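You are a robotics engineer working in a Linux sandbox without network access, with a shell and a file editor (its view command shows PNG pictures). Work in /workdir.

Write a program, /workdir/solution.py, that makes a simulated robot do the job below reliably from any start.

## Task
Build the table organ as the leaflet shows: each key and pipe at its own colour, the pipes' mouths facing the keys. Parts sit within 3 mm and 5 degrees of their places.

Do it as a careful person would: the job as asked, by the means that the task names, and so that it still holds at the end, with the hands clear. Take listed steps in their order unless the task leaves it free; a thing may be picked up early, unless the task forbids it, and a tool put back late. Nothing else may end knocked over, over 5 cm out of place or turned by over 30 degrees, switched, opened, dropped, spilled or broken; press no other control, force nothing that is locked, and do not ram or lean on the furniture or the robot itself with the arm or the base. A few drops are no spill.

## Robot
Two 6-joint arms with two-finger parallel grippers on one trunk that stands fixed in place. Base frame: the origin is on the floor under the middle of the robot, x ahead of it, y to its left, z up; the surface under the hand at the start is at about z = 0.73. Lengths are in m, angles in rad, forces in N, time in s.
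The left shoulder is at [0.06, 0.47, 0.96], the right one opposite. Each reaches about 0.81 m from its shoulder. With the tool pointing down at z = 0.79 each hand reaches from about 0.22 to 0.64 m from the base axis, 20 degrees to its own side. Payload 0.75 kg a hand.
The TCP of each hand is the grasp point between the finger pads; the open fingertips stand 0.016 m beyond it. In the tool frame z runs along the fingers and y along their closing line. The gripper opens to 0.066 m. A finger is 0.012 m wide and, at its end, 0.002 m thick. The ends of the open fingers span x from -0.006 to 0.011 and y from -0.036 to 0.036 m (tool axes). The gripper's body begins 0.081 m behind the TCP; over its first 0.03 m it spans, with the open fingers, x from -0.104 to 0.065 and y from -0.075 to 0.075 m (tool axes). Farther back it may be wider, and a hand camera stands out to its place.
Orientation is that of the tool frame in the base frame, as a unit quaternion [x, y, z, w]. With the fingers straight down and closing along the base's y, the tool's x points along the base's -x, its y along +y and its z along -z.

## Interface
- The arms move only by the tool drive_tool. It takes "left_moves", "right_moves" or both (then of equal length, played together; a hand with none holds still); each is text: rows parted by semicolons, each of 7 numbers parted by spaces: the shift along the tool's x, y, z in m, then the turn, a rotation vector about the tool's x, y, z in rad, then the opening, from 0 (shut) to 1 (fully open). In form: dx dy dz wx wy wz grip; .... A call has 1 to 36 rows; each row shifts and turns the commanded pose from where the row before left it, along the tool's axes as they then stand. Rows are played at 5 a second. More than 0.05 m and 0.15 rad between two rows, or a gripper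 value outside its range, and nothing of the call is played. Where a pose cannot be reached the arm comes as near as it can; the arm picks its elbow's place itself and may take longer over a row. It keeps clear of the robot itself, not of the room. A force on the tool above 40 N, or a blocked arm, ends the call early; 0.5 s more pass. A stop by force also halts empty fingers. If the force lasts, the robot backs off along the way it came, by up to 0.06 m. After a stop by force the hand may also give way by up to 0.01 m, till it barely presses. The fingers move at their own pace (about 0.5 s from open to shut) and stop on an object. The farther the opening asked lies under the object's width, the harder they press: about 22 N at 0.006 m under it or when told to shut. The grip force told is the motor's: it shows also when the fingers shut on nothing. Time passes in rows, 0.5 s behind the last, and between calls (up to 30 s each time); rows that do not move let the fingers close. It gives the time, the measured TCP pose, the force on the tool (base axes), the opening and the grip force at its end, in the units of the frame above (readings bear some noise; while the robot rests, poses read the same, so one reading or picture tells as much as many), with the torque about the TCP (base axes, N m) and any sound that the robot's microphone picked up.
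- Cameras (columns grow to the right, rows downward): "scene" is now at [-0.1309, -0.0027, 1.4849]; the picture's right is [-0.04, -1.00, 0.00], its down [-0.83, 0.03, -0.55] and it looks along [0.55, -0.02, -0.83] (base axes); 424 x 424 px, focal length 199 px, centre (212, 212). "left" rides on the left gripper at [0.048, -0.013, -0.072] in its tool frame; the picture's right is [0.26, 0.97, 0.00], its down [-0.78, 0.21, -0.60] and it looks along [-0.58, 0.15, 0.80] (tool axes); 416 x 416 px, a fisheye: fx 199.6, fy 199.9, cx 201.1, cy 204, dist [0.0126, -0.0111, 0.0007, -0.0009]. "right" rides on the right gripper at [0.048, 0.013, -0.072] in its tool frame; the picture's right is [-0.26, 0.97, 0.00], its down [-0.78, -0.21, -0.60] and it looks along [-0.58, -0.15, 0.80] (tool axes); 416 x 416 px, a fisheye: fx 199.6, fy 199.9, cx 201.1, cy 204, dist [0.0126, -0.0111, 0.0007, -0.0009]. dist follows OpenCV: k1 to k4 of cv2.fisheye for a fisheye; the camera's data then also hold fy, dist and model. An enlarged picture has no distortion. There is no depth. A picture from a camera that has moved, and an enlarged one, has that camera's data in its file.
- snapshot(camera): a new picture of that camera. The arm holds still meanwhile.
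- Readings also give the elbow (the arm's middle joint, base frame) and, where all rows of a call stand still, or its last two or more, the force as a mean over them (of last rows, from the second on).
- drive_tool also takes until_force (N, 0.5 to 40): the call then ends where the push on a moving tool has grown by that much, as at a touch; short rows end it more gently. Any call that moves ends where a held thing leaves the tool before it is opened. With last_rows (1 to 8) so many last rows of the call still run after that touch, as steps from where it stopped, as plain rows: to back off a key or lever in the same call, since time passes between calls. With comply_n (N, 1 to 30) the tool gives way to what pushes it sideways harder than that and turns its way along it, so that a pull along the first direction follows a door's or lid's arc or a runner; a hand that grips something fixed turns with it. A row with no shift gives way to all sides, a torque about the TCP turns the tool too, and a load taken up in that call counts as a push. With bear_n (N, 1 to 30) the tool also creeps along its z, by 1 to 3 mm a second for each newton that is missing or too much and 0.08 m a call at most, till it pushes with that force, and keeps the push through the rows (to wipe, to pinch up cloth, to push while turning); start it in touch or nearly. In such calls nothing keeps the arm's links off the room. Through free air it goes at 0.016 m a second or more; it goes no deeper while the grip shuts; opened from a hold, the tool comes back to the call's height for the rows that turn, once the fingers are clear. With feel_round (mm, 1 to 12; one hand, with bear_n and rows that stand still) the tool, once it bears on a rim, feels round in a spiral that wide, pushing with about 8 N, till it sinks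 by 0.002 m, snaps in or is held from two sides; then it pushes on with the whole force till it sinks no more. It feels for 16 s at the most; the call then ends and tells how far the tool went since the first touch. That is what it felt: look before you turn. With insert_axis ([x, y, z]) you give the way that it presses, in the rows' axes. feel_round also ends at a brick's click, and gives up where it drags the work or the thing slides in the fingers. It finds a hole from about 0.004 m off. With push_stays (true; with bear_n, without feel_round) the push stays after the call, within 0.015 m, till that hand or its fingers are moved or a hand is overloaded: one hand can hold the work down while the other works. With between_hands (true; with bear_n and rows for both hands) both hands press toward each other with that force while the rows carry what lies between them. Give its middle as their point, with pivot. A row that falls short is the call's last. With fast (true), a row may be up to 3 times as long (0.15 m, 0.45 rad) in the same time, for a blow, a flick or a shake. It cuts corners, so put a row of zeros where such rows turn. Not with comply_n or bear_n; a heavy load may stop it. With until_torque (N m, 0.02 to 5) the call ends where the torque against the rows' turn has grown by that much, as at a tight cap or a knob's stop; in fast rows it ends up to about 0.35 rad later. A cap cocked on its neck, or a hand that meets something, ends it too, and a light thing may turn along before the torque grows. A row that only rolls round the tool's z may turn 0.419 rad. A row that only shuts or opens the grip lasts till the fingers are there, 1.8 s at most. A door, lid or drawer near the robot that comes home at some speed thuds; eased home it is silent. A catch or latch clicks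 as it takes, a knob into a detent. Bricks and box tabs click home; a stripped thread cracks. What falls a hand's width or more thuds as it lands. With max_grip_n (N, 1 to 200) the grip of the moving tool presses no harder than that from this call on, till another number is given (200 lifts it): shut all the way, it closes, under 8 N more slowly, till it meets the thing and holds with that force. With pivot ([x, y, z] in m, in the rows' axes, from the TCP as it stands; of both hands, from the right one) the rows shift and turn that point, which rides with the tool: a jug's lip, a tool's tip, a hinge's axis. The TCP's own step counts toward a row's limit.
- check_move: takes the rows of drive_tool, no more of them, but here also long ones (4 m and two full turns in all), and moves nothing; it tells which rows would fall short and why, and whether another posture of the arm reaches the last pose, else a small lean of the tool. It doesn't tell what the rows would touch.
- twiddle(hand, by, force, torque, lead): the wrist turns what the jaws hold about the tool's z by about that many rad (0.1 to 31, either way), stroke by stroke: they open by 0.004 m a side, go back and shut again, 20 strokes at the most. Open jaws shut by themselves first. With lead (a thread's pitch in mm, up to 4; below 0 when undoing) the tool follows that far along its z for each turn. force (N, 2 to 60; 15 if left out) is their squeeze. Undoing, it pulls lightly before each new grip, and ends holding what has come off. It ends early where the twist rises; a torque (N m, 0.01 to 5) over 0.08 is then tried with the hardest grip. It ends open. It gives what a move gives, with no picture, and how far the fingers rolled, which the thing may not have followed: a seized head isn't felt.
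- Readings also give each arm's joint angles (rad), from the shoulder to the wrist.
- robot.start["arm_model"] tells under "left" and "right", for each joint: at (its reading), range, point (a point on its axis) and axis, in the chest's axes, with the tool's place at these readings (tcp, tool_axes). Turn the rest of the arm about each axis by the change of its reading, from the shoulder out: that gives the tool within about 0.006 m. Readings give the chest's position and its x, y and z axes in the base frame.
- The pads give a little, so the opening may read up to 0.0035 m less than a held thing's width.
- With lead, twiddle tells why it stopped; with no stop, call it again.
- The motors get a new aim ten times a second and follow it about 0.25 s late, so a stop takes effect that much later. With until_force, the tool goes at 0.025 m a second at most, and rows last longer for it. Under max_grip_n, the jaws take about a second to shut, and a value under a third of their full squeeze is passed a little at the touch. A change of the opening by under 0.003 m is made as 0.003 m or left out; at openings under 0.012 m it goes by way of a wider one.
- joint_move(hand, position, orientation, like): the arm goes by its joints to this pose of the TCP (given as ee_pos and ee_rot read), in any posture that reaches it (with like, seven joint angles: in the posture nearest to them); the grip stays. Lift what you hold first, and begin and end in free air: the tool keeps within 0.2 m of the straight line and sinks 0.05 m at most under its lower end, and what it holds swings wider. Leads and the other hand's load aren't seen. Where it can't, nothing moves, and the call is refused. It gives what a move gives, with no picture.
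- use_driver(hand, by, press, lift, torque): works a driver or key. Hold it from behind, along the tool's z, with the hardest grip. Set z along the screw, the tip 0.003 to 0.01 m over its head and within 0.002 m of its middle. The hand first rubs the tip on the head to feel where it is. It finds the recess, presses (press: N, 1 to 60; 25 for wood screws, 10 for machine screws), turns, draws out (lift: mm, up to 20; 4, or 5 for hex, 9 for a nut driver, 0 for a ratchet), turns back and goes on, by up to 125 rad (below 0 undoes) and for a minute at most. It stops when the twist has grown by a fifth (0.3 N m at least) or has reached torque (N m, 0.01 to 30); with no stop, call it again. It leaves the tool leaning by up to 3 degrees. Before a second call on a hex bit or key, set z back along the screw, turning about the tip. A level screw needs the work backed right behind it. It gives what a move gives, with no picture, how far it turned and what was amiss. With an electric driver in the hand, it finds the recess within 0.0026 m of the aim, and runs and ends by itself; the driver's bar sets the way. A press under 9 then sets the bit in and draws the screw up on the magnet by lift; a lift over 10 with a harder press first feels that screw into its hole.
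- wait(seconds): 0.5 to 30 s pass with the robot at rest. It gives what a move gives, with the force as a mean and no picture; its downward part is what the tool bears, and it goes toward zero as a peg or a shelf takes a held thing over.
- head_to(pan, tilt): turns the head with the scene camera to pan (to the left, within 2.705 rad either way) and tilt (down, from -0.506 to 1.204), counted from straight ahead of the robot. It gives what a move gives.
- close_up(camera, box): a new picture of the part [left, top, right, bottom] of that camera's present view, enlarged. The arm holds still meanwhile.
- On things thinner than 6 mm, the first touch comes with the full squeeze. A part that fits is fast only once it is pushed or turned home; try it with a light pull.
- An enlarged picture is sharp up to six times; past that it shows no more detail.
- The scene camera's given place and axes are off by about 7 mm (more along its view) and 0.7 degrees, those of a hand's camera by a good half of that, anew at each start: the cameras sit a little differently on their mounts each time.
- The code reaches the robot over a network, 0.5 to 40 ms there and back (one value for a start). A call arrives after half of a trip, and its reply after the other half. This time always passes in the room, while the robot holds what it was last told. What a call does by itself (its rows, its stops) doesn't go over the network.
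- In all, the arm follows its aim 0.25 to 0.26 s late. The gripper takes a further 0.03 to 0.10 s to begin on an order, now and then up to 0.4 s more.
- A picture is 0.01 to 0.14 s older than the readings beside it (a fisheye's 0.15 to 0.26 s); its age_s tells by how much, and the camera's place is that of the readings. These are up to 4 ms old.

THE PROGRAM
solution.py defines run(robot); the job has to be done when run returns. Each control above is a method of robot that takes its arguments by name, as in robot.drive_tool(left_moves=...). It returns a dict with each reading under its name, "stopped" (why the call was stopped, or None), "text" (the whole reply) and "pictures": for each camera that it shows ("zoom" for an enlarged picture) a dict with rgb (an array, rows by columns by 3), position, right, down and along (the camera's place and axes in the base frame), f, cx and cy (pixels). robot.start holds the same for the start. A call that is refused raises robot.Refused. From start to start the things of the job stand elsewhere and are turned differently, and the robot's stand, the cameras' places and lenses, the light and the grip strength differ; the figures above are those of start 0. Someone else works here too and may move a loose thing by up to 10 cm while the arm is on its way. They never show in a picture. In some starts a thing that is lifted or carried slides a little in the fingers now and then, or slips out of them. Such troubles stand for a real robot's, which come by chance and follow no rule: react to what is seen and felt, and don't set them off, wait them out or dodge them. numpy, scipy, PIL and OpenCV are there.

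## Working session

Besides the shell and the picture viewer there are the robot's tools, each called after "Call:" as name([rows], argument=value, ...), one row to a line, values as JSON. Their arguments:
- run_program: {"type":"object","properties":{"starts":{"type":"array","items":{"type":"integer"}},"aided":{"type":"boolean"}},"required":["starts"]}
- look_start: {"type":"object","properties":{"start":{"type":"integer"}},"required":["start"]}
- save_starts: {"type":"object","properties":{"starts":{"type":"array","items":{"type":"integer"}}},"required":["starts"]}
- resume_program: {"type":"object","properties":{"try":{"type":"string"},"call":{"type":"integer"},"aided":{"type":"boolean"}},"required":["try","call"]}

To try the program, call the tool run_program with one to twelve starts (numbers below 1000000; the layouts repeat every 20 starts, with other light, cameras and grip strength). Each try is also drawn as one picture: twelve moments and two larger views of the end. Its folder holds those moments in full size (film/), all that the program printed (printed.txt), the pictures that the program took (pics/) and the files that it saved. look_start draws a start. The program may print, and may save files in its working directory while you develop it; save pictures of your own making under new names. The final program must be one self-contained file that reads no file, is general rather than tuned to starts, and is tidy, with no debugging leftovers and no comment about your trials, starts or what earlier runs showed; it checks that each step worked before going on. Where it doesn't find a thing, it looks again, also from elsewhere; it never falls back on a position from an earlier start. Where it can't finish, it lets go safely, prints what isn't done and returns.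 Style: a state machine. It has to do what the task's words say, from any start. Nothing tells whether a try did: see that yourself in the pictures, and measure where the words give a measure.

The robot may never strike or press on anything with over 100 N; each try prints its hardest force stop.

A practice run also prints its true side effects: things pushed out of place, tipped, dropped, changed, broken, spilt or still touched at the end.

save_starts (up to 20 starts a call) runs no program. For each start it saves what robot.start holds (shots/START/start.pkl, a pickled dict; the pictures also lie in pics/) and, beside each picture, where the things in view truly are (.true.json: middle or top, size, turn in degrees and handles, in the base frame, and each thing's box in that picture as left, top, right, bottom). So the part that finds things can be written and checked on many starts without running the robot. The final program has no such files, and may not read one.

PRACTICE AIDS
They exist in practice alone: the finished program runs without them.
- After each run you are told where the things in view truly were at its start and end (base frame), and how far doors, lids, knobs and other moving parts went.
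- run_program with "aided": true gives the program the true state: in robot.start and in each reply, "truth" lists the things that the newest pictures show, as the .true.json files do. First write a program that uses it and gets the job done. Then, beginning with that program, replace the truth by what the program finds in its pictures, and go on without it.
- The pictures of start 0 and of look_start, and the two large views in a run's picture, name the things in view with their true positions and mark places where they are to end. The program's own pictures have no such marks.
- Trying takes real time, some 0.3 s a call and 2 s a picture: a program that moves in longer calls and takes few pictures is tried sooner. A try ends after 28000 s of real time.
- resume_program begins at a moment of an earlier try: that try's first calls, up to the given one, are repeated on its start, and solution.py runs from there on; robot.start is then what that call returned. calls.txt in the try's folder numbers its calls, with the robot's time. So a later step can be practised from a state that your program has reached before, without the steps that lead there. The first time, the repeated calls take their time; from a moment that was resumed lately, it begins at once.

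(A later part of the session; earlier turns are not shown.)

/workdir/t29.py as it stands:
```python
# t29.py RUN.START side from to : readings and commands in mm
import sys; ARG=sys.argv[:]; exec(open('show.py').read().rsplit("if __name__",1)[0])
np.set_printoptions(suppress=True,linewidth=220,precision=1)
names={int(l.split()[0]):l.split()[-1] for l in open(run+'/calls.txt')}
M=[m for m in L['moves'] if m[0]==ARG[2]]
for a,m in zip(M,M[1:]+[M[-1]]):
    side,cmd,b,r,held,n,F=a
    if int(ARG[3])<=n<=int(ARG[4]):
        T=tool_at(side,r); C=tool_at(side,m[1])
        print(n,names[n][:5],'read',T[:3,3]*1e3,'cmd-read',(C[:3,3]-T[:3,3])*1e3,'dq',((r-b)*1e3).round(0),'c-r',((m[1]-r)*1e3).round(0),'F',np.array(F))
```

```bash
cd /workdir && awk '/^\[1327 /{f=1} f' runs/045_start245/full.txt | cut -c1-190 | sed -n 1,75p; awk '/^\[734 /{f=1} f' runs/045_start245/full.txt | cut -c1-190 | sed -n 1,22p; sed -n 1380,1430p runs/045_start245/calls.txt | awk '{printf "%s:%s ",$1,$4}'
```

```text
[1327 1313s] pink pipe: left tip[  0.   0. 114.] z[ 0.3  0.  -0.9] x[0.9 0.  0.3] q[0.4 0.2 2.  0.4 0.8 1.7] gap16 cost0.09
  closed [1345] w19.2 off [-0.3  0.4  0.3  0.1 -0.   0.3]
  next [1348] left tip[ -0.  -0. 113.] z[ 0.3 -0.  -0.9] x[ 0.9 -0.   0.3] q[ 1.   0.4  2.1  0.1 -0.9  2.1] gap14 cost0.49 | right tip[ 0.  0. 74.] z[-0.8  0.  -0.6] x[-0.6  0.   0.8] q[ 1.1
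  REFUSED 1362 joint_move it found no way there; nothing moved
  REFUSED 1363 joint_move it found no way there; nothing moved
  REFUSED 1366 joint_move it found no way there; nothing moved
  REFUSED 1367 joint_move it found no way there; nothing moved
  closed [1370] w19.2 off [-0.7 -0.4  0.9  0.3 -0.1  0.3]
  next [1378] right tip[-0.  0. 73.] z[-0.8 -0.  -0.6] x[-0.6  0.   0.8] q[0.2 0.8 1.3 1.  1.1 1.3] gap14 cost0.82
  REFUSED 1381 joint_move it found no way there; nothing moved
   1388 [-2.7 -1.1 63.9] [-2.6 -1.3 63.9] rot [0.3 0.2 0.2] 0.99 0.87 0.81 0.88 
   1392 [-2.8 -1.2 49.8] [-2.7 -1.3 49.8] rot [0.2 0.3 0.3] 0.99 0.89 0.86 0.89 
   1397 [-0.3  0.1 45.4] [-0.4  0.  45.4] rot [ 0.2 -0.2 -0. ] 0.85 0.86 0.88 0.88 
   1401 [-0.8  0.3  9. ] [-1.1  1.   9. ] rot [-1.3 -0.5 -0.8] 0.94 0.85 0.77 0.81 
Setback: the pink pipe doesn't go in.
  next [1402] right tip[-0. -0. 73.] z[-0.8  0.  -0.6] x[-0.6 -0.   0.8] q[0.2 0.8 1.3 1.  1.1 1.3] gap14 cost2.12
   nofit 1406 chest 0.45 74
   1406 [-0.   0.9 62.3] [-0.1  0.7 62.3] rot [ 0.3 -0.2 -0.1] 0.83 0.83 0.45 0.90 
   nofit 1410 chest 0.43 68
   1410 [ 1.7 -0.8 46.6] [ 1.6 -0.7 46.6] rot [-0.2 -0.3 -0. ] 0.69 0.85 0.43 0.90 
   nofit 1415 chest 0.46 74
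   1415 [-0.7  0.9 46.9] [-0.6  0.7 46.9] rot [0.4 0.2 0.1] 0.81 0.81 0.46 0.90 
   1419 [-0.8 -0.2  1.4] [-0.7 -0.   1.4] rot [-0.3  0.1 -0.7] 0.76 0.89 0.57 0.82 
   onchest 1423 pink pipe [-0.1 -0.3 -0.1 -0.1 -0.1 -1.4] 0.88/115 0.85/111 
   onchest 1429 red pipe [-0.   0.1  0.7 -4.6 -2.1  0.2] 0.90/87 0.89/87 BAD
   onchest 1429 orange pipe [-0.1  0.1  0.7 -4.4  0.1  0.6] 0.85/117 0.85/118 BAD
   onchest 1429 yellow pipe [-0.1  0.1  0.7 -4.3 -0.  -0. ] 0.84/109 0.84/109 BAD
   onchest 1429 green pipe [ 0.1  0.2  0.7 -4.1  0.1  0. ] 0.82/103 0.81/103 BAD
   onchest 1429 teal pipe [-0.1  0.3  0.7 -4.  -2.1  0.8] 0.80/90 0.76/86 BAD
   onchest 1429 blue pipe [-0.   0.3  0.7 -3.8 -0.  -0.8] 0.81/61 0.83/62 BAD
   onchest 1429 purple pipe [-0.   0.3  0.7 -3.6 -0.1 -0.5] 0.85/63 0.85/62 BAD
   onchest 1429 pink pipe [-0.2  0.2  0.2 -0.8 -0.1 -0.7] 0.85/80 0.86/81 
Setback: the red pipe doesn't sit right.
survey [1432] missing [] chest [499.95 -50.54] -89.9
  closed [1451] w25.0 off [ 0.1  0.8  1.   0.1  0.2 -0.1]
   1454 [ 0.5 -1.5  2.2] [-0.6  1.   2.1] rot [-4.8 -2.2  0.6] 0.70 0.88 0.78 0.89 
   1458 [-0.7 -0.3  1.8] [-0.7 -0.3  1.8] rot [-0.1 -0.1  0.1] 0.75 0.89 0.78 0.85 
   1462 [0.1 0.3 1. ] [0.2 0.5 1. ] rot [-0.3  0.1  0.2] 0.83 0.93 0.82 0.85 
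  straightened [1464] red pipe left tip[  0.   0. 152.] z[ 0.8  0.  -0.6] x[0.6 0.  0.8] q[0.4 0.8 0.9 0.9 1.2 1.8] gap16 cost0.44
   onchest 1466 red pipe [-0.   0.2  0.9  0.4 -0.1 -0.2] 0.94/149 0.94/149 
   onchest 1473 red pipe [ 0.   0.2  0.2 -0.1  0.   0.1] 0.88/129 0.88/129 
   onchest 1473 orange pipe [-0.   0.1  0.4 -2.3  0.5  0.6] 0.83/115 0.83/115 BAD
   onchest 1473 yellow pipe [-0.   0.2  0.5 -2.1  0.1  0.3] 0.85/111 0.86/113 BAD
   onchest 1473 green pipe [ 0.1  0.2  0.4 -2.1  0.5  0.1] 0.79/99 0.80/102 BAD
   onchest 1473 teal pipe [-0.1  0.2  0.3 -2.1 -2.2  1. ] 0.81/92 0.80/91 BAD
   onchest 1473 blue pipe [ 0.   0.2  0.4 -2.   0.6 -0.5] 0.81/61 0.81/61 BAD
   onchest 1473 purple pipe [ 0.1  0.2  0.4 -1.9  0.6 -0.7] 0.88/63 0.86/62 BAD
   onchest 1473 pink pipe [-0.2  0.2  0.1 -0.3 -0.1 -1. ] 0.82/77 0.82/77 
Setback: the orange pipe doesn't sit right.
survey [1476] missing [] chest [499.76 -50.55] -90.0
  closed [1502] w25.2 off [-1.4  9.9 13.5 -1.1 -0.5  0.3]
  SLID 1504 36mm 0.55/302 -> 0.95/538
Setback: the chest isn't where it was.
survey [1512] missing [] chest [505.15 -77.31] -94.2
  next [1512] left tip[ 13. -10. 132.] z[ 1.  -0.  -0.2] x[ 0.2 -0.   1. ] q[1.1 0.6 1.3 0.1 0.6 1.4] gap14 cost0.23 | right tip[ 0. -7. 75.] z[ 0. -1.  0.] x[ 0.  0. -1.] q[ 0.5  0.4  1.7 -
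  closed [1534] w25.0 off [ 0.2  0.  -0.9 -0.6 -1.  -0.1]
  next [1543] right tip[-1. -6. 75.] z[-0. -1.  0.] x[-0. -0. -1.] q[ 0.9  0.6  1.9 -0.6 -0.7  0.1] gap14 cost0.40 | left tip[  0.  -5. 158.] z[ 0.   1.  -0.2] x[-0.   0.2  1. ] q[0.5 0.6 1.
  closed [1563] w25.0 off [ 0.5  0.3  0.3 -0.8  0.3 -0.2]
  next [1571] left tip[  0.  -4. 159.] z[ 0.   1.  -0.2] x[-0.   0.2  1. ] q[ 1.   0.8  1.2 -1.7  0.9 -1.1] gap5 cost11.92
   1581 [ -2.9 -22.1  59.8] [ -2.7 -18.5  59.5] rot [-6.9  0.4  0.5] 0.57 0.57 0.68 0.60 
   nofit 1585 orange pipe 0.47 32
   1585 [  1.2 -23.5  41.8] [  1.  -19.2  41.5] rot [-8.2 -0.4  0.2] 0.48 0.64 0.65 0.47 
   1589 [  1.3 -24.2  47.3] [  1.4 -20.1  47. ] rot [-8.   0.1 -0.3] 0.55 0.63 0.67 0.54 
   1594 [  2.8 -24.2  48. ] [  2.7 -19.9  47.7] rot [-8.2 -0.2 -0.5] 0.58 0.62 0.62 0.61 
   nofit 1599 chest 0.48 24
   nofit 1599 orange pipe 0.49 54
   1599 [-0.2  0.6 39.5] [-0.   1.  39.5] rot [-0.7  0.5  0. ] 0.58 0.59 0.48 0.49 
   1603 [ -0.9 -16.4  40.8] [ -1.  -13.2  40.7] rot [-6.2 -0.1  0.4] 0.56 0.59 0.33 0.68 
Setback: the orange pipe doesn't go in.
  next [1604] left tip[  0.  -3. 163.] z[-0.   0.9  0.5] x[-0.  -0.5  0.9] q[ 1.   0.7  1.7 -0.4 -0.7 -0.6] gap14 cost0.01 | right tip[ 0. -7. 75.] z[ 0. -1.  0.] x[ 0.  0. -1.] q[ 0.6  0.2 
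  REFUSED 1608 joint_move it found no way there; nothing moved
  closed [1630] w25.2 off [-0.6 -0.8 -0.9 -3.7 -1.3  0.1]
  next [1638] right tip[-1. -5. 75.] z[-0. -1.  0.] x[-0. -0. -1.] q[ 0.5  0.5  2.2 -1.1 -1.4  0.5] gap14 cost0.45 | left tip[  0.  -5. 178.] z[ 0.   1.  -0.2] x[-0.   0.2  1. ] q[0.9 0.6 1.
  REFUSED 1641 joint_move it found no way there; nothing moved
  closed [1666] w25.0 off [-0.5  1.3  0.3  0.1  0.2 -0.2]
[734 692s] pipe rack: right tip[36.  0. 31.] z[-0.5  0.  -0.9] x[-0.9  0.   0.5] q[0.8 0.5 2.  1.  0.4 1.6] gap16 cost0.58
  closed [749] w30.9 off [-0.4  0.7 -0.3  0.6 -0.1  0.2]
  next [753] right tip[36. -0. 31.] z[-0.5 -0.  -0.9] x[-0.9  0.   0.5] q[0.5 0.9 0.9 0.5 1.1 1.9] gap14 cost1.00
   760 [-2.9 -1.  32.9] [-2.9  0.3 33. ] rot [ 0.4 -0.   0.2] 1.00 0.88 0.90 0.99 
   764 [-0.1  2.8 19.3] [-0.1  2.2 19.5] rot [ 0.4 -0.  -0.1] 1.00 0.91 0.95 0.97 
   768 [-0.4  0.5 15.8] [-0.4  0.4 14.7] rot [ 0.1  0.2 -0. ] 1.00 0.91 0.93 0.97 
   772 [-0.9  1.7  9.7] [-0.9  1.3  9.2] rot [ 0.2  0.1 -0.1] 0.99 0.92 0.93 0.96 
  STOPPED 773 drive_tool stopped in row 2 (right hand): it sank and bears again, or is held from two sides; the commanded pose is now the measured one
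   777 [-0.2  0.7  0.4] [-0.2  0.8  0.4] rot [ 0.4 -0.   0. ] 0.96 0.92 0.94 0.97 
   onchest 781 pipe rack [ 0.  -0.1  0.3  0.2 -0.   0. ] 1.00/390 1.00/390 
   onchest 787 key rail [ 0.4 -0.2 -0.1 -0.   0.   0.1] 0.87/186 0.87/186 
   onchest 787 pipe rack [ 0.2  0.1  0.   0.  -0.   0. ] 0.99/277 0.99/277 
[790 746s] green pipe: left tip[  0.   0. 151.] z[ 0.  0. -1.] x[1. 0. 0.] q[ 0.4  0.4  1.6 -0.   1.2  2.2] gap16 cost0.05
  closed [806] w22.5 off [-0.2  0.6  0.6 -0.1  0.   0.1]
  next [809] left tip[ -0.  -0. 150.] z[-0. -0. -1.] x[ 1.  0. -0.] q[ 1.3  0.6  1.6 -1.9  1.  -2.2] gap14 cost0.66 | right tip[  0.   0. 114.] z[-1.   0.  -0.2] x[ 0.2  0.  -1. ] q[ 0.8  0.
  closed [831] w22.5 off [ 0.2  1.   0.8 -0.9 -0.5 -0.5]
  next [841] right tip[ -1.   0. 114.] z[-1.  -0.  -0.2] x[ 0.2  0.  -1. ] q[ 0.4  1.   1.1  1.6  1.1 -2. ] gap14 cost2.24
  REFUSED 842 joint_move it found no way there; nothing moved
   849 [ 2.6  2.3 64.7] [ 2.   2.  64.7] rot [ 0.7 -1.1  0.2] 0.98 0.90 0.88 0.82 
   854 [ 1.5  1.2 49.5] [ 1.3  1.1 49.5] rot [ 0.3 -0.5 -0.1] 0.97 0.87 0.72 0.86 
   858 [ 1.3  0.8 44.1] [ 1.1  0.7 44.1] rot [ 0.2 -0.4 -0.1] 0.97 0.88 0.63 0.87 
   863 [-0.5 -0.8 44.9] [-0.6 -0.7 44.9] rot [-0.1 -0.   0.1] 0.98 0.91 0.53 0.85 
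1380:joint_move 1381:joint_move 1382:joint_move 1383:joint_move 1384:joint_move 1385:wait 1386:wait 1387:close_up 1388:snapshot 1389:joint_move 1390:wait 1391:close_up 1392:snapshot 1393:joint_move 1394:joint_move 1395:wait 1396:close_up 1397:snapshot 1398:drive_tool 1399:wait 1400:close_up 1401:snapshot 1402:drive_tool 1403:joint_move 1404:wait 1405:close_up 1406:snapshot 1407:joint_move 1408:wait 1409:close_up 1410:snapshot 1411:joint_move 1412:joint_move 1413:wait 1414:close_up 1415:snapshot 1416:drive_tool 1417:wait 1418:close_up 1419:snapshot 1420:drive_tool 1421:drive_tool 1422:wait 1423:snapshot 1424:joint_move 1425:joint_move 1426:joint_move 1427:joint_move 1428:wait 1429:close_up 1430:close_up 
```

```bash
cd /workdir && cat parts/40_arm.py | sed -n '/^class Arm/,$p'
```

```text
class Arm:
    """One arm. Its joint angles q are the readings plus the calibrated offsets."""

    def __init__(self, robot, side):
        self.robot, self.side = robot, side
        self.mount = CAMERA_MOUNTS[side]
        self.offset, self.trim = np.zeros(6), np.zeros((2, 6))
        self.read = self.command = np.array(robot.start[side + "_joint angles"])[JOINTS] + READING_STEP / 2
        self.opening = self.width = robot.start[side + "_gripper_width"]
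        self.way, self.settled = np.zeros(6), True
        self.part = self.grasp = self.planned = None
        self.learnt_at = self.read

    @property
    def q(self):
        return self.read + self.offset

    @property
    def T(self):
        return tool_at(self.side, self.q)

    def boxes(self):
        return arm_boxes(self.side, self.q, self.width)

    def points(self):
        """Points of the hand and of what it holds, in the tool frame."""
        load = [apply(inv(self.grasp), self.part.surface)] if self.part else []
        return np.vstack([HAND_POINTS, finger_points(self.width)] + load)

    def note(self, reply):
        self.read = np.array(reply[self.side + "_joint angles"])[JOINTS] + READING_STEP / 2
        self.width = reply[self.side + "_gripper_width"]
        if self.part:
            self.part.T = self.T @ inv(self.grasp)

    def nearby(self, T, like):
        return [q for q in postures(self.side, T) if np.abs(q - like).max() < 1.3 and allowed(q, RESERVE)]

    def solve(self, T, like=None):
        """The joint angles for T that are nearest to like, or to the present ones."""
        like = self.q if like is None else like
        found = self.nearby(T, like)
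        if not found:
            raise Trouble(f"the {self.side} arm can't reach there")
        return min(found, key=lambda q: np.abs(q - like).sum())

    def aim(self, q, way):
        """The command that brings the joints to rest at q when each arrives in its direction way."""
        load = gravity_load(self.side, q)
        lead = way * (FRICTION + FRICTION_PER_LOAD * np.abs(load)) - SAG_PER_LOAD * load
        command = q - self.offset + lead + self.trim[(way > 0).astype(int), range(6)]
        return np.clip(command, LOWEST - 1.3 * RESERVE, HIGHEST + 1.3 * RESERVE)

    def move(self, q, way=None, splits=4):
        """One move by the joints, toward q. If it is refused, it is made in halves, and a short one as a row."""
        before = self.q
        way = np.where(q > before, 1.0, -1.0) if way is None else way
        command = self.aim(q, way)
        T = tool_at(self.side, command)
        try:
            reply = self.robot.joint_move(hand=self.side, position=T[:3, 3].tolist(), like=np.insert(command, 2, 0).tolist(),
                                          orientation=Rotation.from_matrix(T[:3, :3]).as_quat().tolist())
        except self.robot.Refused as refusal:
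            if np.abs(q - before).max() < 0.15:
                self.drive([command])
            elif splits:
                self.move(partway(before, q, 0.5), splits=splits - 1)
                self.move(q, way, splits - 1)
            else:
                raise Trouble(f"a move of the {self.side} arm was refused: {refusal}")
        else:
            self.arrive(reply, command)
        self.way = way
        if np.abs(q - self.q).max() > 0.08:
            raise Trouble(f"the {self.side} arm fell short")

    def arrive(self, reply, command):
        self.note(reply)
        self.command, self.settled = self.read if reply["stopped"] else command, False
        if reply["stopped"]:
            raise Trouble(f"the {self.side} arm was stopped: {reply['stopped']}")

    def unlock(self):
        """Frees an elbow that has passed through its straight posture, which only one long move does."""
        if self.q[2] < STRAIGHT_ELBOW:
            self.move(np.r_[self.q[0], FOLDED], splits=0)

    def settle(self):
        if not self.settled:
            self.note(self.robot.wait(seconds=0.5))
            self.settled = True

    def step(self, q, way=None):
        """Moves to q and comes to rest. What a joint misses by is learnt for its next move in that direction."""
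        before = self.q
        self.move(q, way)
        self.settle()
        learn = np.flatnonzero(self.way * (self.q - before) > (3e-3 if way is None else -1e-3))
        gain = 0.5 if np.abs(q - self.learnt_at).max() < 0.1 else 0.8
        self.trim[(self.way[learn] > 0).astype(int), learn] += gain * (q - self.q)[learn]
        self.trim, self.learnt_at = np.clip(self.trim, -0.02, 0.02), q

    def follow(self, path):
        for q in path:
            start = self.q
            count = max(1, int(np.ceil(np.abs((q - start) / LONGEST_MOVE).max())))
            for k in range(1, count):
                self.move(partway(start, q, k / count))
            self.move(q)

    def way_between(self, start, end):
        """The direction in which each joint turns, all in all, when the tool goes from start to end."""
        q = self.solve(start)
        return np.where(self.solve(end, q) > q, 1.0, -1.0)

    def approach(self, T, direction, way):
        """Comes to T with every joint arriving in its direction way, which makes small corrections exact."""
        q = self.solve(T)
        behind = way * (q - self.q)
        if (behind < np.where(way == self.way, -0.4e-3, 2e-3)).any():
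            self.move(self.solve(shift(*-0.004 * direction) @ T, q) - 4e-3 * way)
        self.step(q, way)

    def drive(self, commands):
        """Plays rows through the given joint commands."""
        poses = [tool_at(self.side, self.command)]
        for T in (tool_at(self.side, c) for c in commands):
            last, count = poses[-1], int(max(np.array(apart(poses[-1], T)) / (0.04, 0.12))) + 1
            poses += [between(last, T, k / count) for k in range(1, count + 1)]
        grip = min(self.opening / FULL_OPENING, 1)
        rows = [" ".join(f"{v:.6f}" for v in (*to_twist(inv(A) @ B), grip)) for A, B in zip(poses, poses[1:])]
        self.arrive(self.robot.drive_tool(**{self.side + "_moves": "; ".join(rows)}), commands[-1])

    def glide(self, goal, pace=0.012, way=None):
        """A straight move of the tool to goal, by at most pace a row."""
        start, q = self.T, self.q
        distance, angle = apart(start, goal)
        count = int(np.clip(np.ceil(max(distance / pace, angle / 0.08)), 1, 30))
        path = [q] + [q := self.solve(between(start, goal, k / count), q) for k in range(1, count + 1)]
        ways = [np.where(b > a, 1.0, -1.0) if way is None else way for a, b in zip(path, path[1:])]
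        self.way = ways[-1]
        self.drive([self.aim(q, w) for q, w in zip(path, ways[:1] + ways)])

    def feel_in(self):
        """Presses the held part down and feels round until it sinks."""
        reply = self.robot.drive_tool(**{self.side + "_moves": "0 0 0 0 0 0 0; 0 0 0 0 0 0 0"}, bear_n=10, feel_round=3,
                                      insert_axis=(-Z @ self.T[:3, :3]).tolist())
        self.note(reply)
        if reply["stopped"]:
            self.command = self.read
        self.drive([self.aim(self.solve(raised(self.T, -0.002)), self.way)] * 2)

    def grip(self, opening):
        self.opening = min(opening, FULL_OPENING)
        self.drive([self.command] * 2)
```

```bash
cd /workdir && python show.py 45.245 1400,1405,1429,1401,1406,1473 3
```

```text
(no output)
```

View /workdir/tmp/show.png

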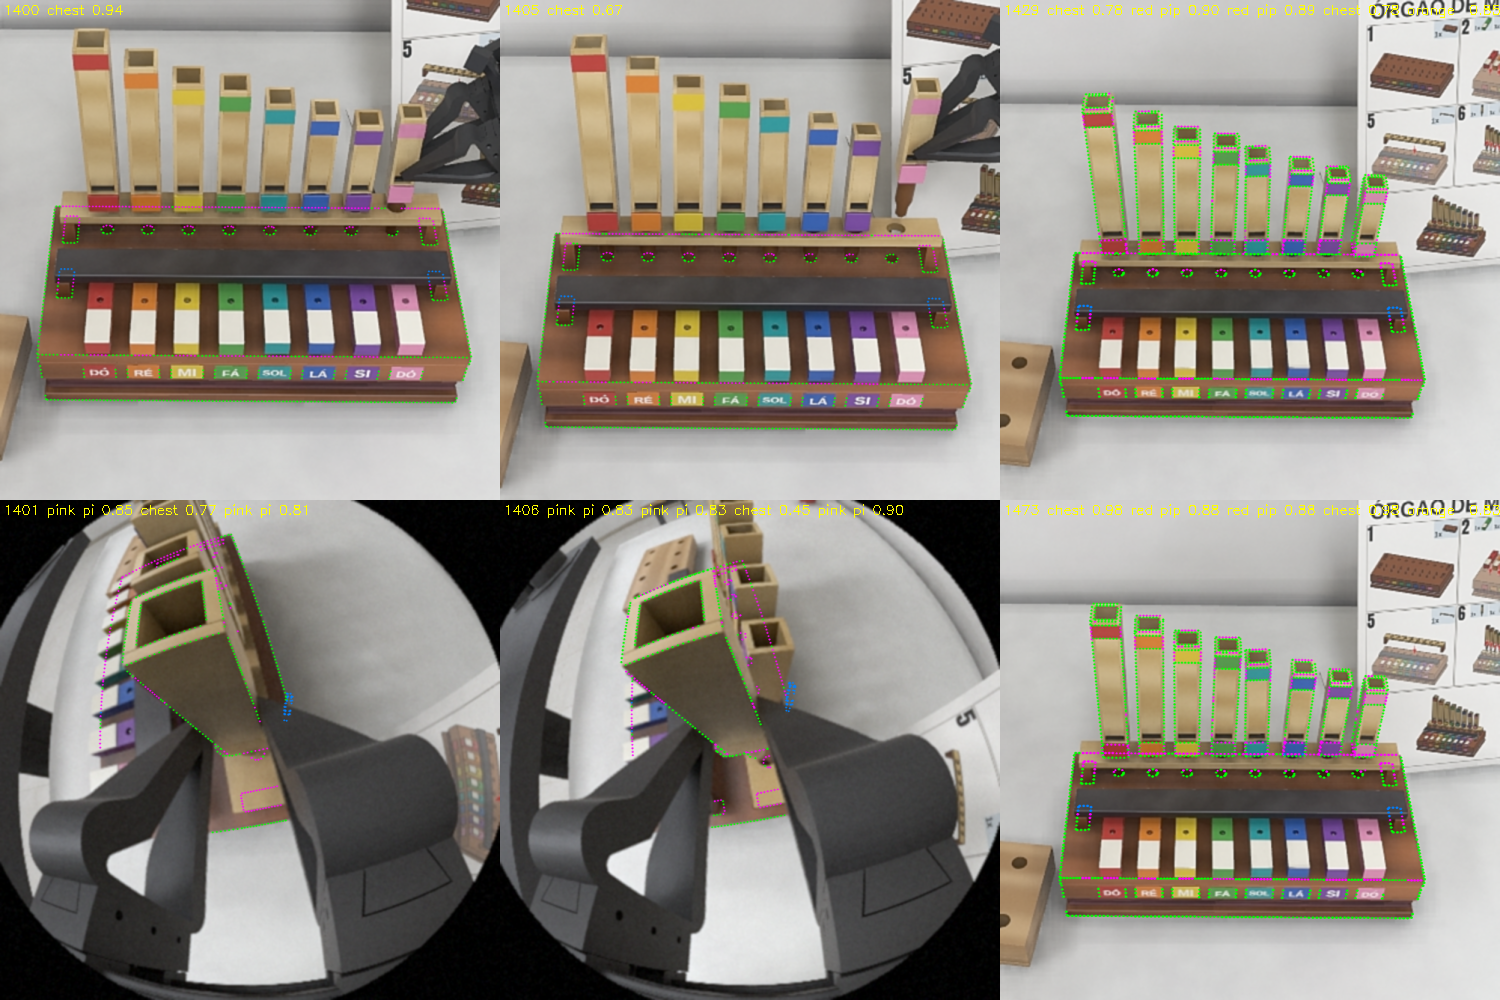

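```bash
cd /workdir && sed -n 1477,1506p runs/045_start245/calls.txt | awk '{printf "%s:%s ",$1,$4}'; echo; python t29.py 45.245 left 1480 1503 2>&1 | cut -c1-200 | tail -30; python show.py 45.245 $(sed -n 1480,1503p runs/045_start245/calls.txt | awk '/snapshot/{printf "%s,",$1}')1504 3
```

```text
1477:close_up 1478:close_up 1479:close_up 1480:joint_move 1481:joint_move 1482:joint_move 1483:joint_move 1484:joint_move 1485:drive_tool 1486:wait 1487:snapshot 1488:joint_move 1489:wait 1490:snapshot 1491:joint_move 1492:joint_move 1493:wait 1494:snapshot 1495:joint_move 1496:joint_move 1497:wait 1498:snapshot 1499:joint_move 1500:joint_move 1501:wait 1502:drive_tool 1503:wait 1504:close_up 1505:drive_tool 1506:joint_move 
1480 joint read [ 366.7  586.7 1149.7] cmd-read [2.3 1.5 7.5] dq [ -18.   80.  -67.  560. -272.  826.] c-r [ -4.  -6. -11.   9. -13.   5.] F [-3.2 -3.  -2.6]
1481 joint read [ 454.5  579.3 1238.2] cmd-read [0.3 0.6 9.8] dq [ -19.   73.  -61.  557. -283.  834.] c-r [ -3.  -4. -13.  16.  -8.  -0.] F [-3.8 -2.6 -3.3]
1482 joint read [ 561.1  418.6 1113.9] cmd-read [ 0.9  0.9 10. ] dq [ 417.  456. -115.  173.   74.   67.] c-r [ -3.  -4. -20.   9.   8.  -0.] F [-7.9 -2.7 -2.1]
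1483 joint read [545.8 200.9 956.5] cmd-read [ 4.4  2.4 11.1] dq [ 417.  461. -120.  176.   82.   64.] c-r [ -7.  -8. -17.   9.   7.   1.] F [-8.5 -0.3  2.2]
1484 joint read [541.1 119.2 927.8] cmd-read [ 8.6  3.5 10.6] dq [ 157.  104.  -91.   75. -124.   -3.] c-r [-10. -10. -13.  13.  -9.  -7.] F [-8.5  2.8  2. ]
1485 drive read [544.9 122.7 927.4] cmd-read [ 4.8  0.  11.1] dq [-8.  4. -5.  2.  0.  0.] c-r [ -2. -14.  -8.  11.  -9.  -7.] F [-9.   3.3  2.7]
1486 wait read [545.2 122.8 927.2] cmd-read [ 4.4 -0.  11.2] dq [ 0.  0.  0.  0. -2.  0.] c-r [ -2. -14.  -8.  11.  -7.  -7.] F [-7.9  3.3  1.8]
1488 joint read [554.   75.3 917.4] cmd-read [ -7.2 -15.8  10.5] dq [  83.   77. -114.   47. -101.   38.] c-r [ 29.  -7. -18.   3.  -6.   5.] F [-8.9  8.4  3.7]
1489 wait read [553.9  74.2 917.9] cmd-read [ -7.1 -14.7  10. ] dq [ 2.  0. -2.  0. -2.  0.] c-r [ 27.  -7. -16.   3.  -4.   5.] F [-8.5  8.5  3.3]
1491 joint read [557.1  60.1 914.9] cmd-read [-13.2 -20.4   9.3] dq [ 21.  40. -73. -14. -12.   9.] c-r [ 39.  -8. -15.  -1.  -4.  -2.] F [-9.   9.1  3.1]
1492 joint read [559.7  56.6 914.7] cmd-read [-15.9 -23.3   8.7] dq [  4.  14. -24.   4.  -4.   5.] c-r [ 46. -10.  -7.   4. -10.   3.] F [-10.   11.7   5.6]
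1493 wait read [559.7  56.6 914.7] cmd-read [-15.9 -23.3   8.7] dq [0. 0. 0. 0. 0. 0.] c-r [ 46. -10.  -7.   4. -10.   3.] F [-9.3 10.6  4.1]
1495 joint read [562.3  54.4 914.3] cmd-read [-12.6 -17.7  10. ] dq [  0.  24. -49. -20.  14.  37.] c-r [ 34.  -9. -15.  -5.   3.   1.] F [-10.6  10.4   3.7]
1496 joint read [566.7  53.5 915.7] cmd-read [-15.4 -23.1   7.4] dq [  0.   7. -19.  -1. -10.  10.] c-r [ 44.  -4. -13.   4.  -7.   1.] F [-11.5  12.2   4.5]
1497 wait read [567.   53.5 914.3] cmd-read [-15.7 -23.2   8.8] dq [ 0.  2.  0.  0. -2.  0.] c-r [ 44.  -6. -13.   4.  -5.   1.] F [-10.   12.1   3.7]
1499 joint read [562.3  55.6 910.9] cmd-read [ 4.3  2.1 13.2] dq [ -6.  23. -37. -30.  52.  51.] c-r [ -6. -13. -13.   3.   5.   5.] F [-10.    3.1   1.3]
1500 joint read [552.1  38.  910.6] cmd-read [ 5.2  0.5 12.6] dq [ 34.   5.  -9.   4. -15.   8.] c-r [ -5.  -6. -21.   7.   2.   7.] F [-9.4  4.6  3. ]
1501 wait read [552.5  37.8 910.5] cmd-read [ 4.8  0.7 12.6] dq [ 0.  2. -3.  1.  0.  0.] c-r [ -5.  -8. -18.   6.   2.   7.] F [-10.5   4.8   2.3]
1502 drive read [554.5  39.6 911.2] cmd-read [ 2.8 -1.2 11.9] dq [-4.  0. -2.  0.  0.  0.] c-r [ -1.  -8. -16.   6.   2.   7.] F [-8.7  4.6  1.4]
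1503 wait read [554.5  39.6 911.2] cmd-read [ 2.8 -1.2 11.9] dq [0. 0. 0. 0. 0. 0.] c-r [ -1.  -8. -16.   6.   2.   7.] F [-8.1  4.2  2.8]
```

View /workdir/tmp/show.png

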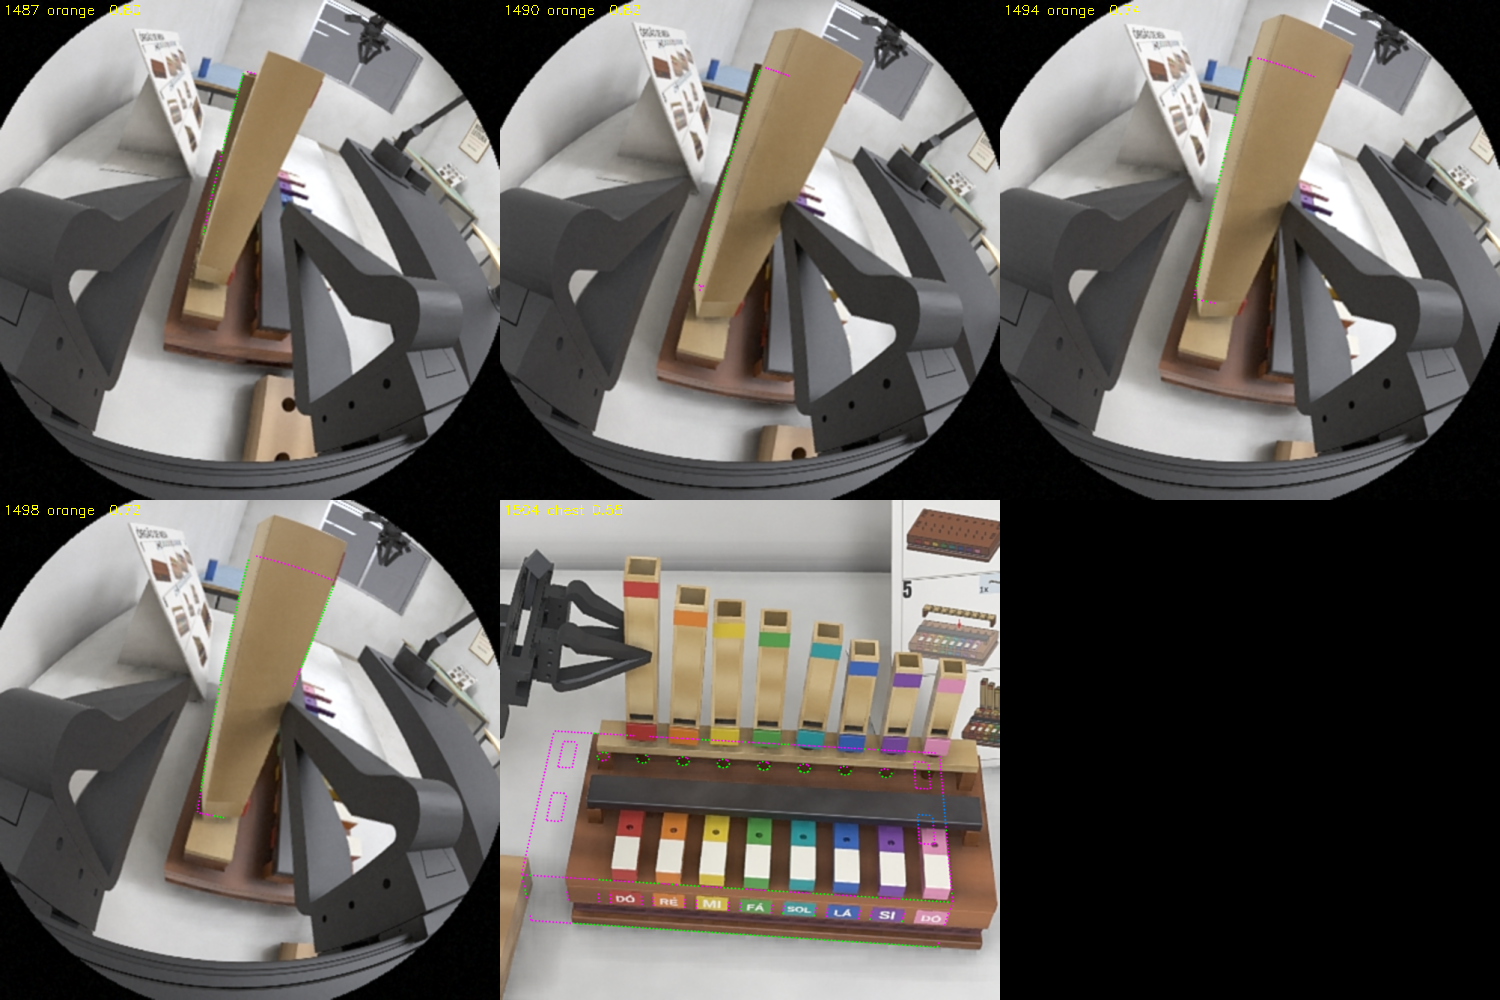

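```bash
cd /workdir && grep -n "def pipe_shape" -A22 parts/20_parts.py; for f in runs/0[2-4]*/full.txt; do grep -B2 "pipe doesn't go in" $f | grep -v nofit | grep -v "^--" | grep " rot " | tail -n 20 | sed "s|^|${f:5:14} |" | cut -c1-130; done | head -50; ls -d runs/0[3-4]* | wc -l
```

```text
170:def pipe_shape(colour, width, height):
171-    """The origin is the tip of the foot; the mouth faces -y."""
172-    s, w = Shape(), width / 2
173-    s.block((-w, -w, 46), (w, w, height), "pine")
174-    s.block((-w + 0.3, -w - 3, 47), (w - 0.3, -w, 65), colour, omit=("+y",))
175-    s.patch((0, 0, height), (w - 3) * X, (w - 3) * Y, "bore", "pine")
176-    for z, toward in ((height - 18, Z), (height - 4, -Z)):
177-        s.seam((-w, -w, z), (w, -w, z), -Y, toward, colour, "pine")
178-    s.rod(14.8, 18, 46, "teak")
179-    s.rod(10, 1.5, 10.5, "teak")
180-    s.solid((-3.4, -3.4, 0), (3.4, 3.4, 18))
181-    s.solid((-5, -5, 18), (5, 5, 46))
182-    return s.done()
183-
184-
185-def finger_outline(opening):
186-    """The fingers' straight edges that their own camera sees, in the tool frame."""
187-    s, facing = Shape(), np.array([0.6, 0, -0.8])
188-    for side in (-1, 1):
189-        tip, corner, root, outer, flank = (
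190-            np.array([(8.75, 0, 16.2), (-0.95, 0, 16.2), (-24.13, 6.47, -48), (8.6, 2.85, 16.2), (14.94, 15.19, -14)])
191-            + Y * opening / MM / 2) * (1, side, 1)
192-        for a, b, inward in ((tip, corner, side * Y), (corner, root, side * Y), (outer, flank, -side * Y - Z)):
021_start29/fu    793 [ 0.1 -0.2 47.9] [ 0.1 -0.2 47.9] rot [-0.   0.1  0. ] 0.97 0.83 0.98 0.84 true [ 1. -0. 47.]
021_start29/fu    797 [-0.3 -0.   5.2] [-0.2 -0.5  5.2] rot [ 0.9  0.2 -0.3] 0.86 0.85 0.96 0.90 true [ 1. -1.  4.]
021_start29/fu    812 [-0.2 -0.3 44.4] [-0.2 -0.3 44.4] rot [-0.  0.  0.] 0.96 0.84 0.98 0.85 true [-0. -0. 44.]
021_start29/fu    816 [-0.1  0.5  8.4] [0.  0.1 8.4] rot [ 0.8  0.2 -0.2] 0.90 0.90 0.95 0.87 true [ 1. -0.  8.]
021_start29/fu    871 [ 0.   0.6 45.2] [-0.1  0.5 45.2] rot [ 0.1 -0.1 -0.2] 0.94 0.69 0.97 0.90 true [ 3.  1. 46.]
021_start29/fu    875 [ 1.8  0.2 12. ] [ 1.5 -0.  12. ] rot [ 0.3 -0.5  0.5] 0.67 0.67 0.63 1.00 true [ 5. -0. 12.]
021_start29/fu    890 [ 0.4  0.  45.3] [ 0.5  0.1 45.3] rot [-0.2  0.1 -0.1] 0.94 0.71 0.97 0.92 true [ 3.  1. 46.]
021_start29/fu    894 [ 2.6 -0.3  8.5] [2.3 0.1 8.5] rot [-0.7 -0.5 -0. ] 0.95 0.71 0.95 0.97 true [4. 2. 9.]
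021_start29/fu    909 [-0.3  0.7 44.2] [-0.4  0.6 44.2] rot [ 0.1 -0.2  0. ] 0.90 0.71 0.96 0.87 true [ 2.  3. 44.]
021_start29/fu    913 [ 2.2 -0.5 12.5] [ 1.8  0.5 12.5] rot [-2.  -0.7  0.2] 0.73 0.67 0.64 1.00 true [ 5.  1. 13.]
021_start29/fu    933 [-0.8  0.  47.4] [-0.7  0.1 47.4] rot [-0.1  0.1  0.1] 0.92 0.71 0.94 0.86 true [ 2.  1. 48.]
021_start29/fu    937 [ 1.1  0.2 13.9] [ 1.1 -0.1 13.9] rot [ 0.5 -0.   0.4] 0.63 0.67 0.63 0.97 true [ 5. -1. 13.]
021_start29/fu    997 [-0.4  0.9 44.8] [-0.4  0.7 44.8] rot [ 0.3 -0.  -0.2] 0.95 0.93 0.93 0.00 true [ 2.  0. 45.]
021_start29/fu    1001 [-1.8 -1.4  9.4] [-1.4 -0.5  9.4] rot [-1.8  0.8 -0.4] 0.83 0.94 0.88 0.00 true [ 2. -2. 10.]
021_start29/fu    1076 [ 1.  -0.8 44.7] [ 0.8 -0.7 44.7] rot [-0.2 -0.5  0.1] 0.95 0.86 0.86 0.00 true [ 2. -1. 45.]
021_start29/fu    1080 [-0.6 -0.5  8. ] [-0.4 -0.6  8. ] rot [ 0.3  0.5 -0.8] 0.97 0.86 0.91 0.00 true [ 2. -2.  8.]
022_start44/fu    1101 [-0.3  0.6 46. ] [-0.2  0.5 46. ] rot [ 0.2  0.2 -0.1] 0.62 0.65 0.84 0.79 
022_start44/fu    1105 [ 3.8  8.1 39.5] [ 3.6  7.4 39.4] rot [ 1.3 -0.4  0.8] 0.52 0.57 0.63 0.84 
022_start44/fu    1120 [ 1.   0.2 45.4] [ 0.9  0.2 45.4] rot [-0.1 -0.2  0.1] 0.67 0.71 0.95 0.76 
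022_start44/fu    1124 [14.6 16.5 40.5] [12.8 14.4 40.4] rot [ 4.1 -3.6  0.5] 0.53 0.54 0.95 0.93 
022_start44/fu    1201 [-0.4 -0.  47.5] [-0.3 -0.  47.5] rot [0.  0.1 0. ] 0.74 0.96 0.64 0.82 
022_start44/fu    1205 [ 2.9  1.9 28.7] [ 3.1  2.1 28.7] rot [-0.4  0.5  1.1] 0.96 0.95 0.92 0.89 
029_start64/fu    1016 [ 0.6  0.  47. ] [ 0.6 -0.1 47. ] rot [ 0.1 -0.2  0.1] 0.97 0.94 0.93 0.94 
029_start64/fu    1020 [ 0.6  0.7 11.1] [ 0.6  0.4 11.1] rot [ 0.6 -0.   0.8] 0.65 0.94 0.73 0.87 
030_start82/fu    1494 [ 0.2  0.9 45.1] [ 0.1  1.  45.1] rot [-0.1 -0.1  0.4] 0.76 0.70 0.75 0.90 
030_start82/fu    1498 [ 1.8 -1.3 14.3] [ 1.8 -1.6 14.3] rot [ 0.6 -0.   0.3] 0.68 0.69 0.93 0.86 
030_start87/fu    873 [-0.3  0.5 46.5] [-0.3  0.3 46.5] rot [ 0.3 -0.1  0.5] 0.74 0.74 0.95 1.00 
030_start87/fu    877 [-0.3  0.8  8.6] [0.1 0.7 8.6] rot [0.2 0.7 0. ] 0.74 0.74 0.94 0.85 
030_start87/fu    990 [-0.3 -0.9 44.3] [-0.2 -0.8 44.3] rot [-0.2  0.1 -0.1] 0.98 0.91 0.93 0.86 
030_start87/fu    994 [ 0.5  2.2 12.6] [ 0.3  1.5 12.6] rot [ 1.3 -0.5  0.5] 0.93 0.85 0.89 0.74 
030_start88/fu    913 [ 0.9  1.1 46. ] [ 0.7  0.9 46. ] rot [ 0.3 -0.3  0.1] 0.99 0.93 0.88 0.92 
030_start88/fu    917 [ 0.8  1.7 11.9] [ 0.5  1.1 11.9] rot [ 1.2 -0.5  0.8] 0.79 0.91 0.88 0.92 
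030_start88/fu    932 [ 0.6 -0.7 44.4] [ 0.5 -0.7 44.4] rot [-0.1 -0.1  0. ] 0.99 0.96 0.89 0.90 
030_start88/fu    936 [ 0.8  1.5 12.3] [ 0.7  1.  12.3] rot [ 1.  -0.2  0.4] 0.98 0.94 0.84 0.92 
030_start88/fu    950 [ 0.1 -0.2 44.6] [ 0.  -0.2 44.6] rot [-0.1 -0.1 -0.1] 0.98 0.97 0.92 0.89 
030_start88/fu    954 [0.9 1.4 9.5] [0.7 1.1 9.5] rot [ 0.5 -0.4  0.4] 0.98 0.96 0.82 0.91 
030_start88/fu    969 [ 0.3 -0.6 45.1] [ 0.2 -0.6 45.1] rot [-0.1 -0.2  0. ] 0.98 0.97 0.91 0.87 
030_start88/fu    973 [ 0.8  1.5 12.5] [ 0.6  1.1 12.5] rot [ 0.8 -0.4  0.4] 0.98 0.92 0.85 0.91 
030_start92/fu    1299 [-0.1 -0.1 43.4] [-0.1  0.1 43.4] rot [-0.4 -0.1  0.1] 0.71 0.88 0.58 0.00 
030_start92/fu    1303 [-2.4 -2.  32.2] [-1.6 -1.3 32.2] rot [-1.2  1.5 -0.7] 0.76 0.93 0.76 0.00 
030_start92/fu    1319 [-0.1 -0.7 47.1] [-0.2 -0.7 47.1] rot [-0.1 -0.2  0.2] 0.74 0.85 0.73 0.00 
030_start92/fu    1323 [ 0.3 -2.4 33.1] [ 0.9 -1.5 33.1] rot [-1.7  1.1 -0.7] 0.69 0.86 0.74 1.00 
030_start92/fu    1338 [-0.5 -0.7 43.3] [-0.5 -0.5 43.3] rot [-0.5  0.   0. ] 0.70 0.89 0.68 0.70 
030_start92/fu    1342 [ 2.4  1.5 32.6] [ 4.1  0.2 32.5] rot [ 2.6  3.4 -1.8] 0.72 0.88 0.68 0.95 
030_start92/fu    1402 [ 0.6 -0.5 42.2] [ 0.5 -0.2 42.1] rot [-0.7 -0.3 -0.2] 0.56 0.86 0.69 0.65 
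030_start92/fu    1406 [-0.4 -1.9 29.1] [-1.1 -1.8 29.1] rot [-0.2 -1.4 -0.9] 0.80 0.79 0.66 0.66 
030_start93/fu    947 [ 0.9  4.9 11.3] [ 0.9  4.4 11.3] rot [0.9 0.  0.2] 0.80 0.80 0.49 0.79 
030_start93/fu    1016 [-0.9  0.  44.4] [-0.8 -0.  44.4] rot [ 0.   0.1 -0.1] 0.61 0.92 0.72 0.84 
030_start93/fu    1020 [-0.4  1.4 13.5] [-0.2  1.6 13.5] rot [-0.3  0.4  0.8] 0.61 0.91 0.67 0.87 
030_start93/fu    1035 [ 0.2 -0.2 44.3] [ 0.1 -0.1 44.3] rot [-0.1 -0.1  0. ] 0.61 0.89 0.68 0.85 
108
```

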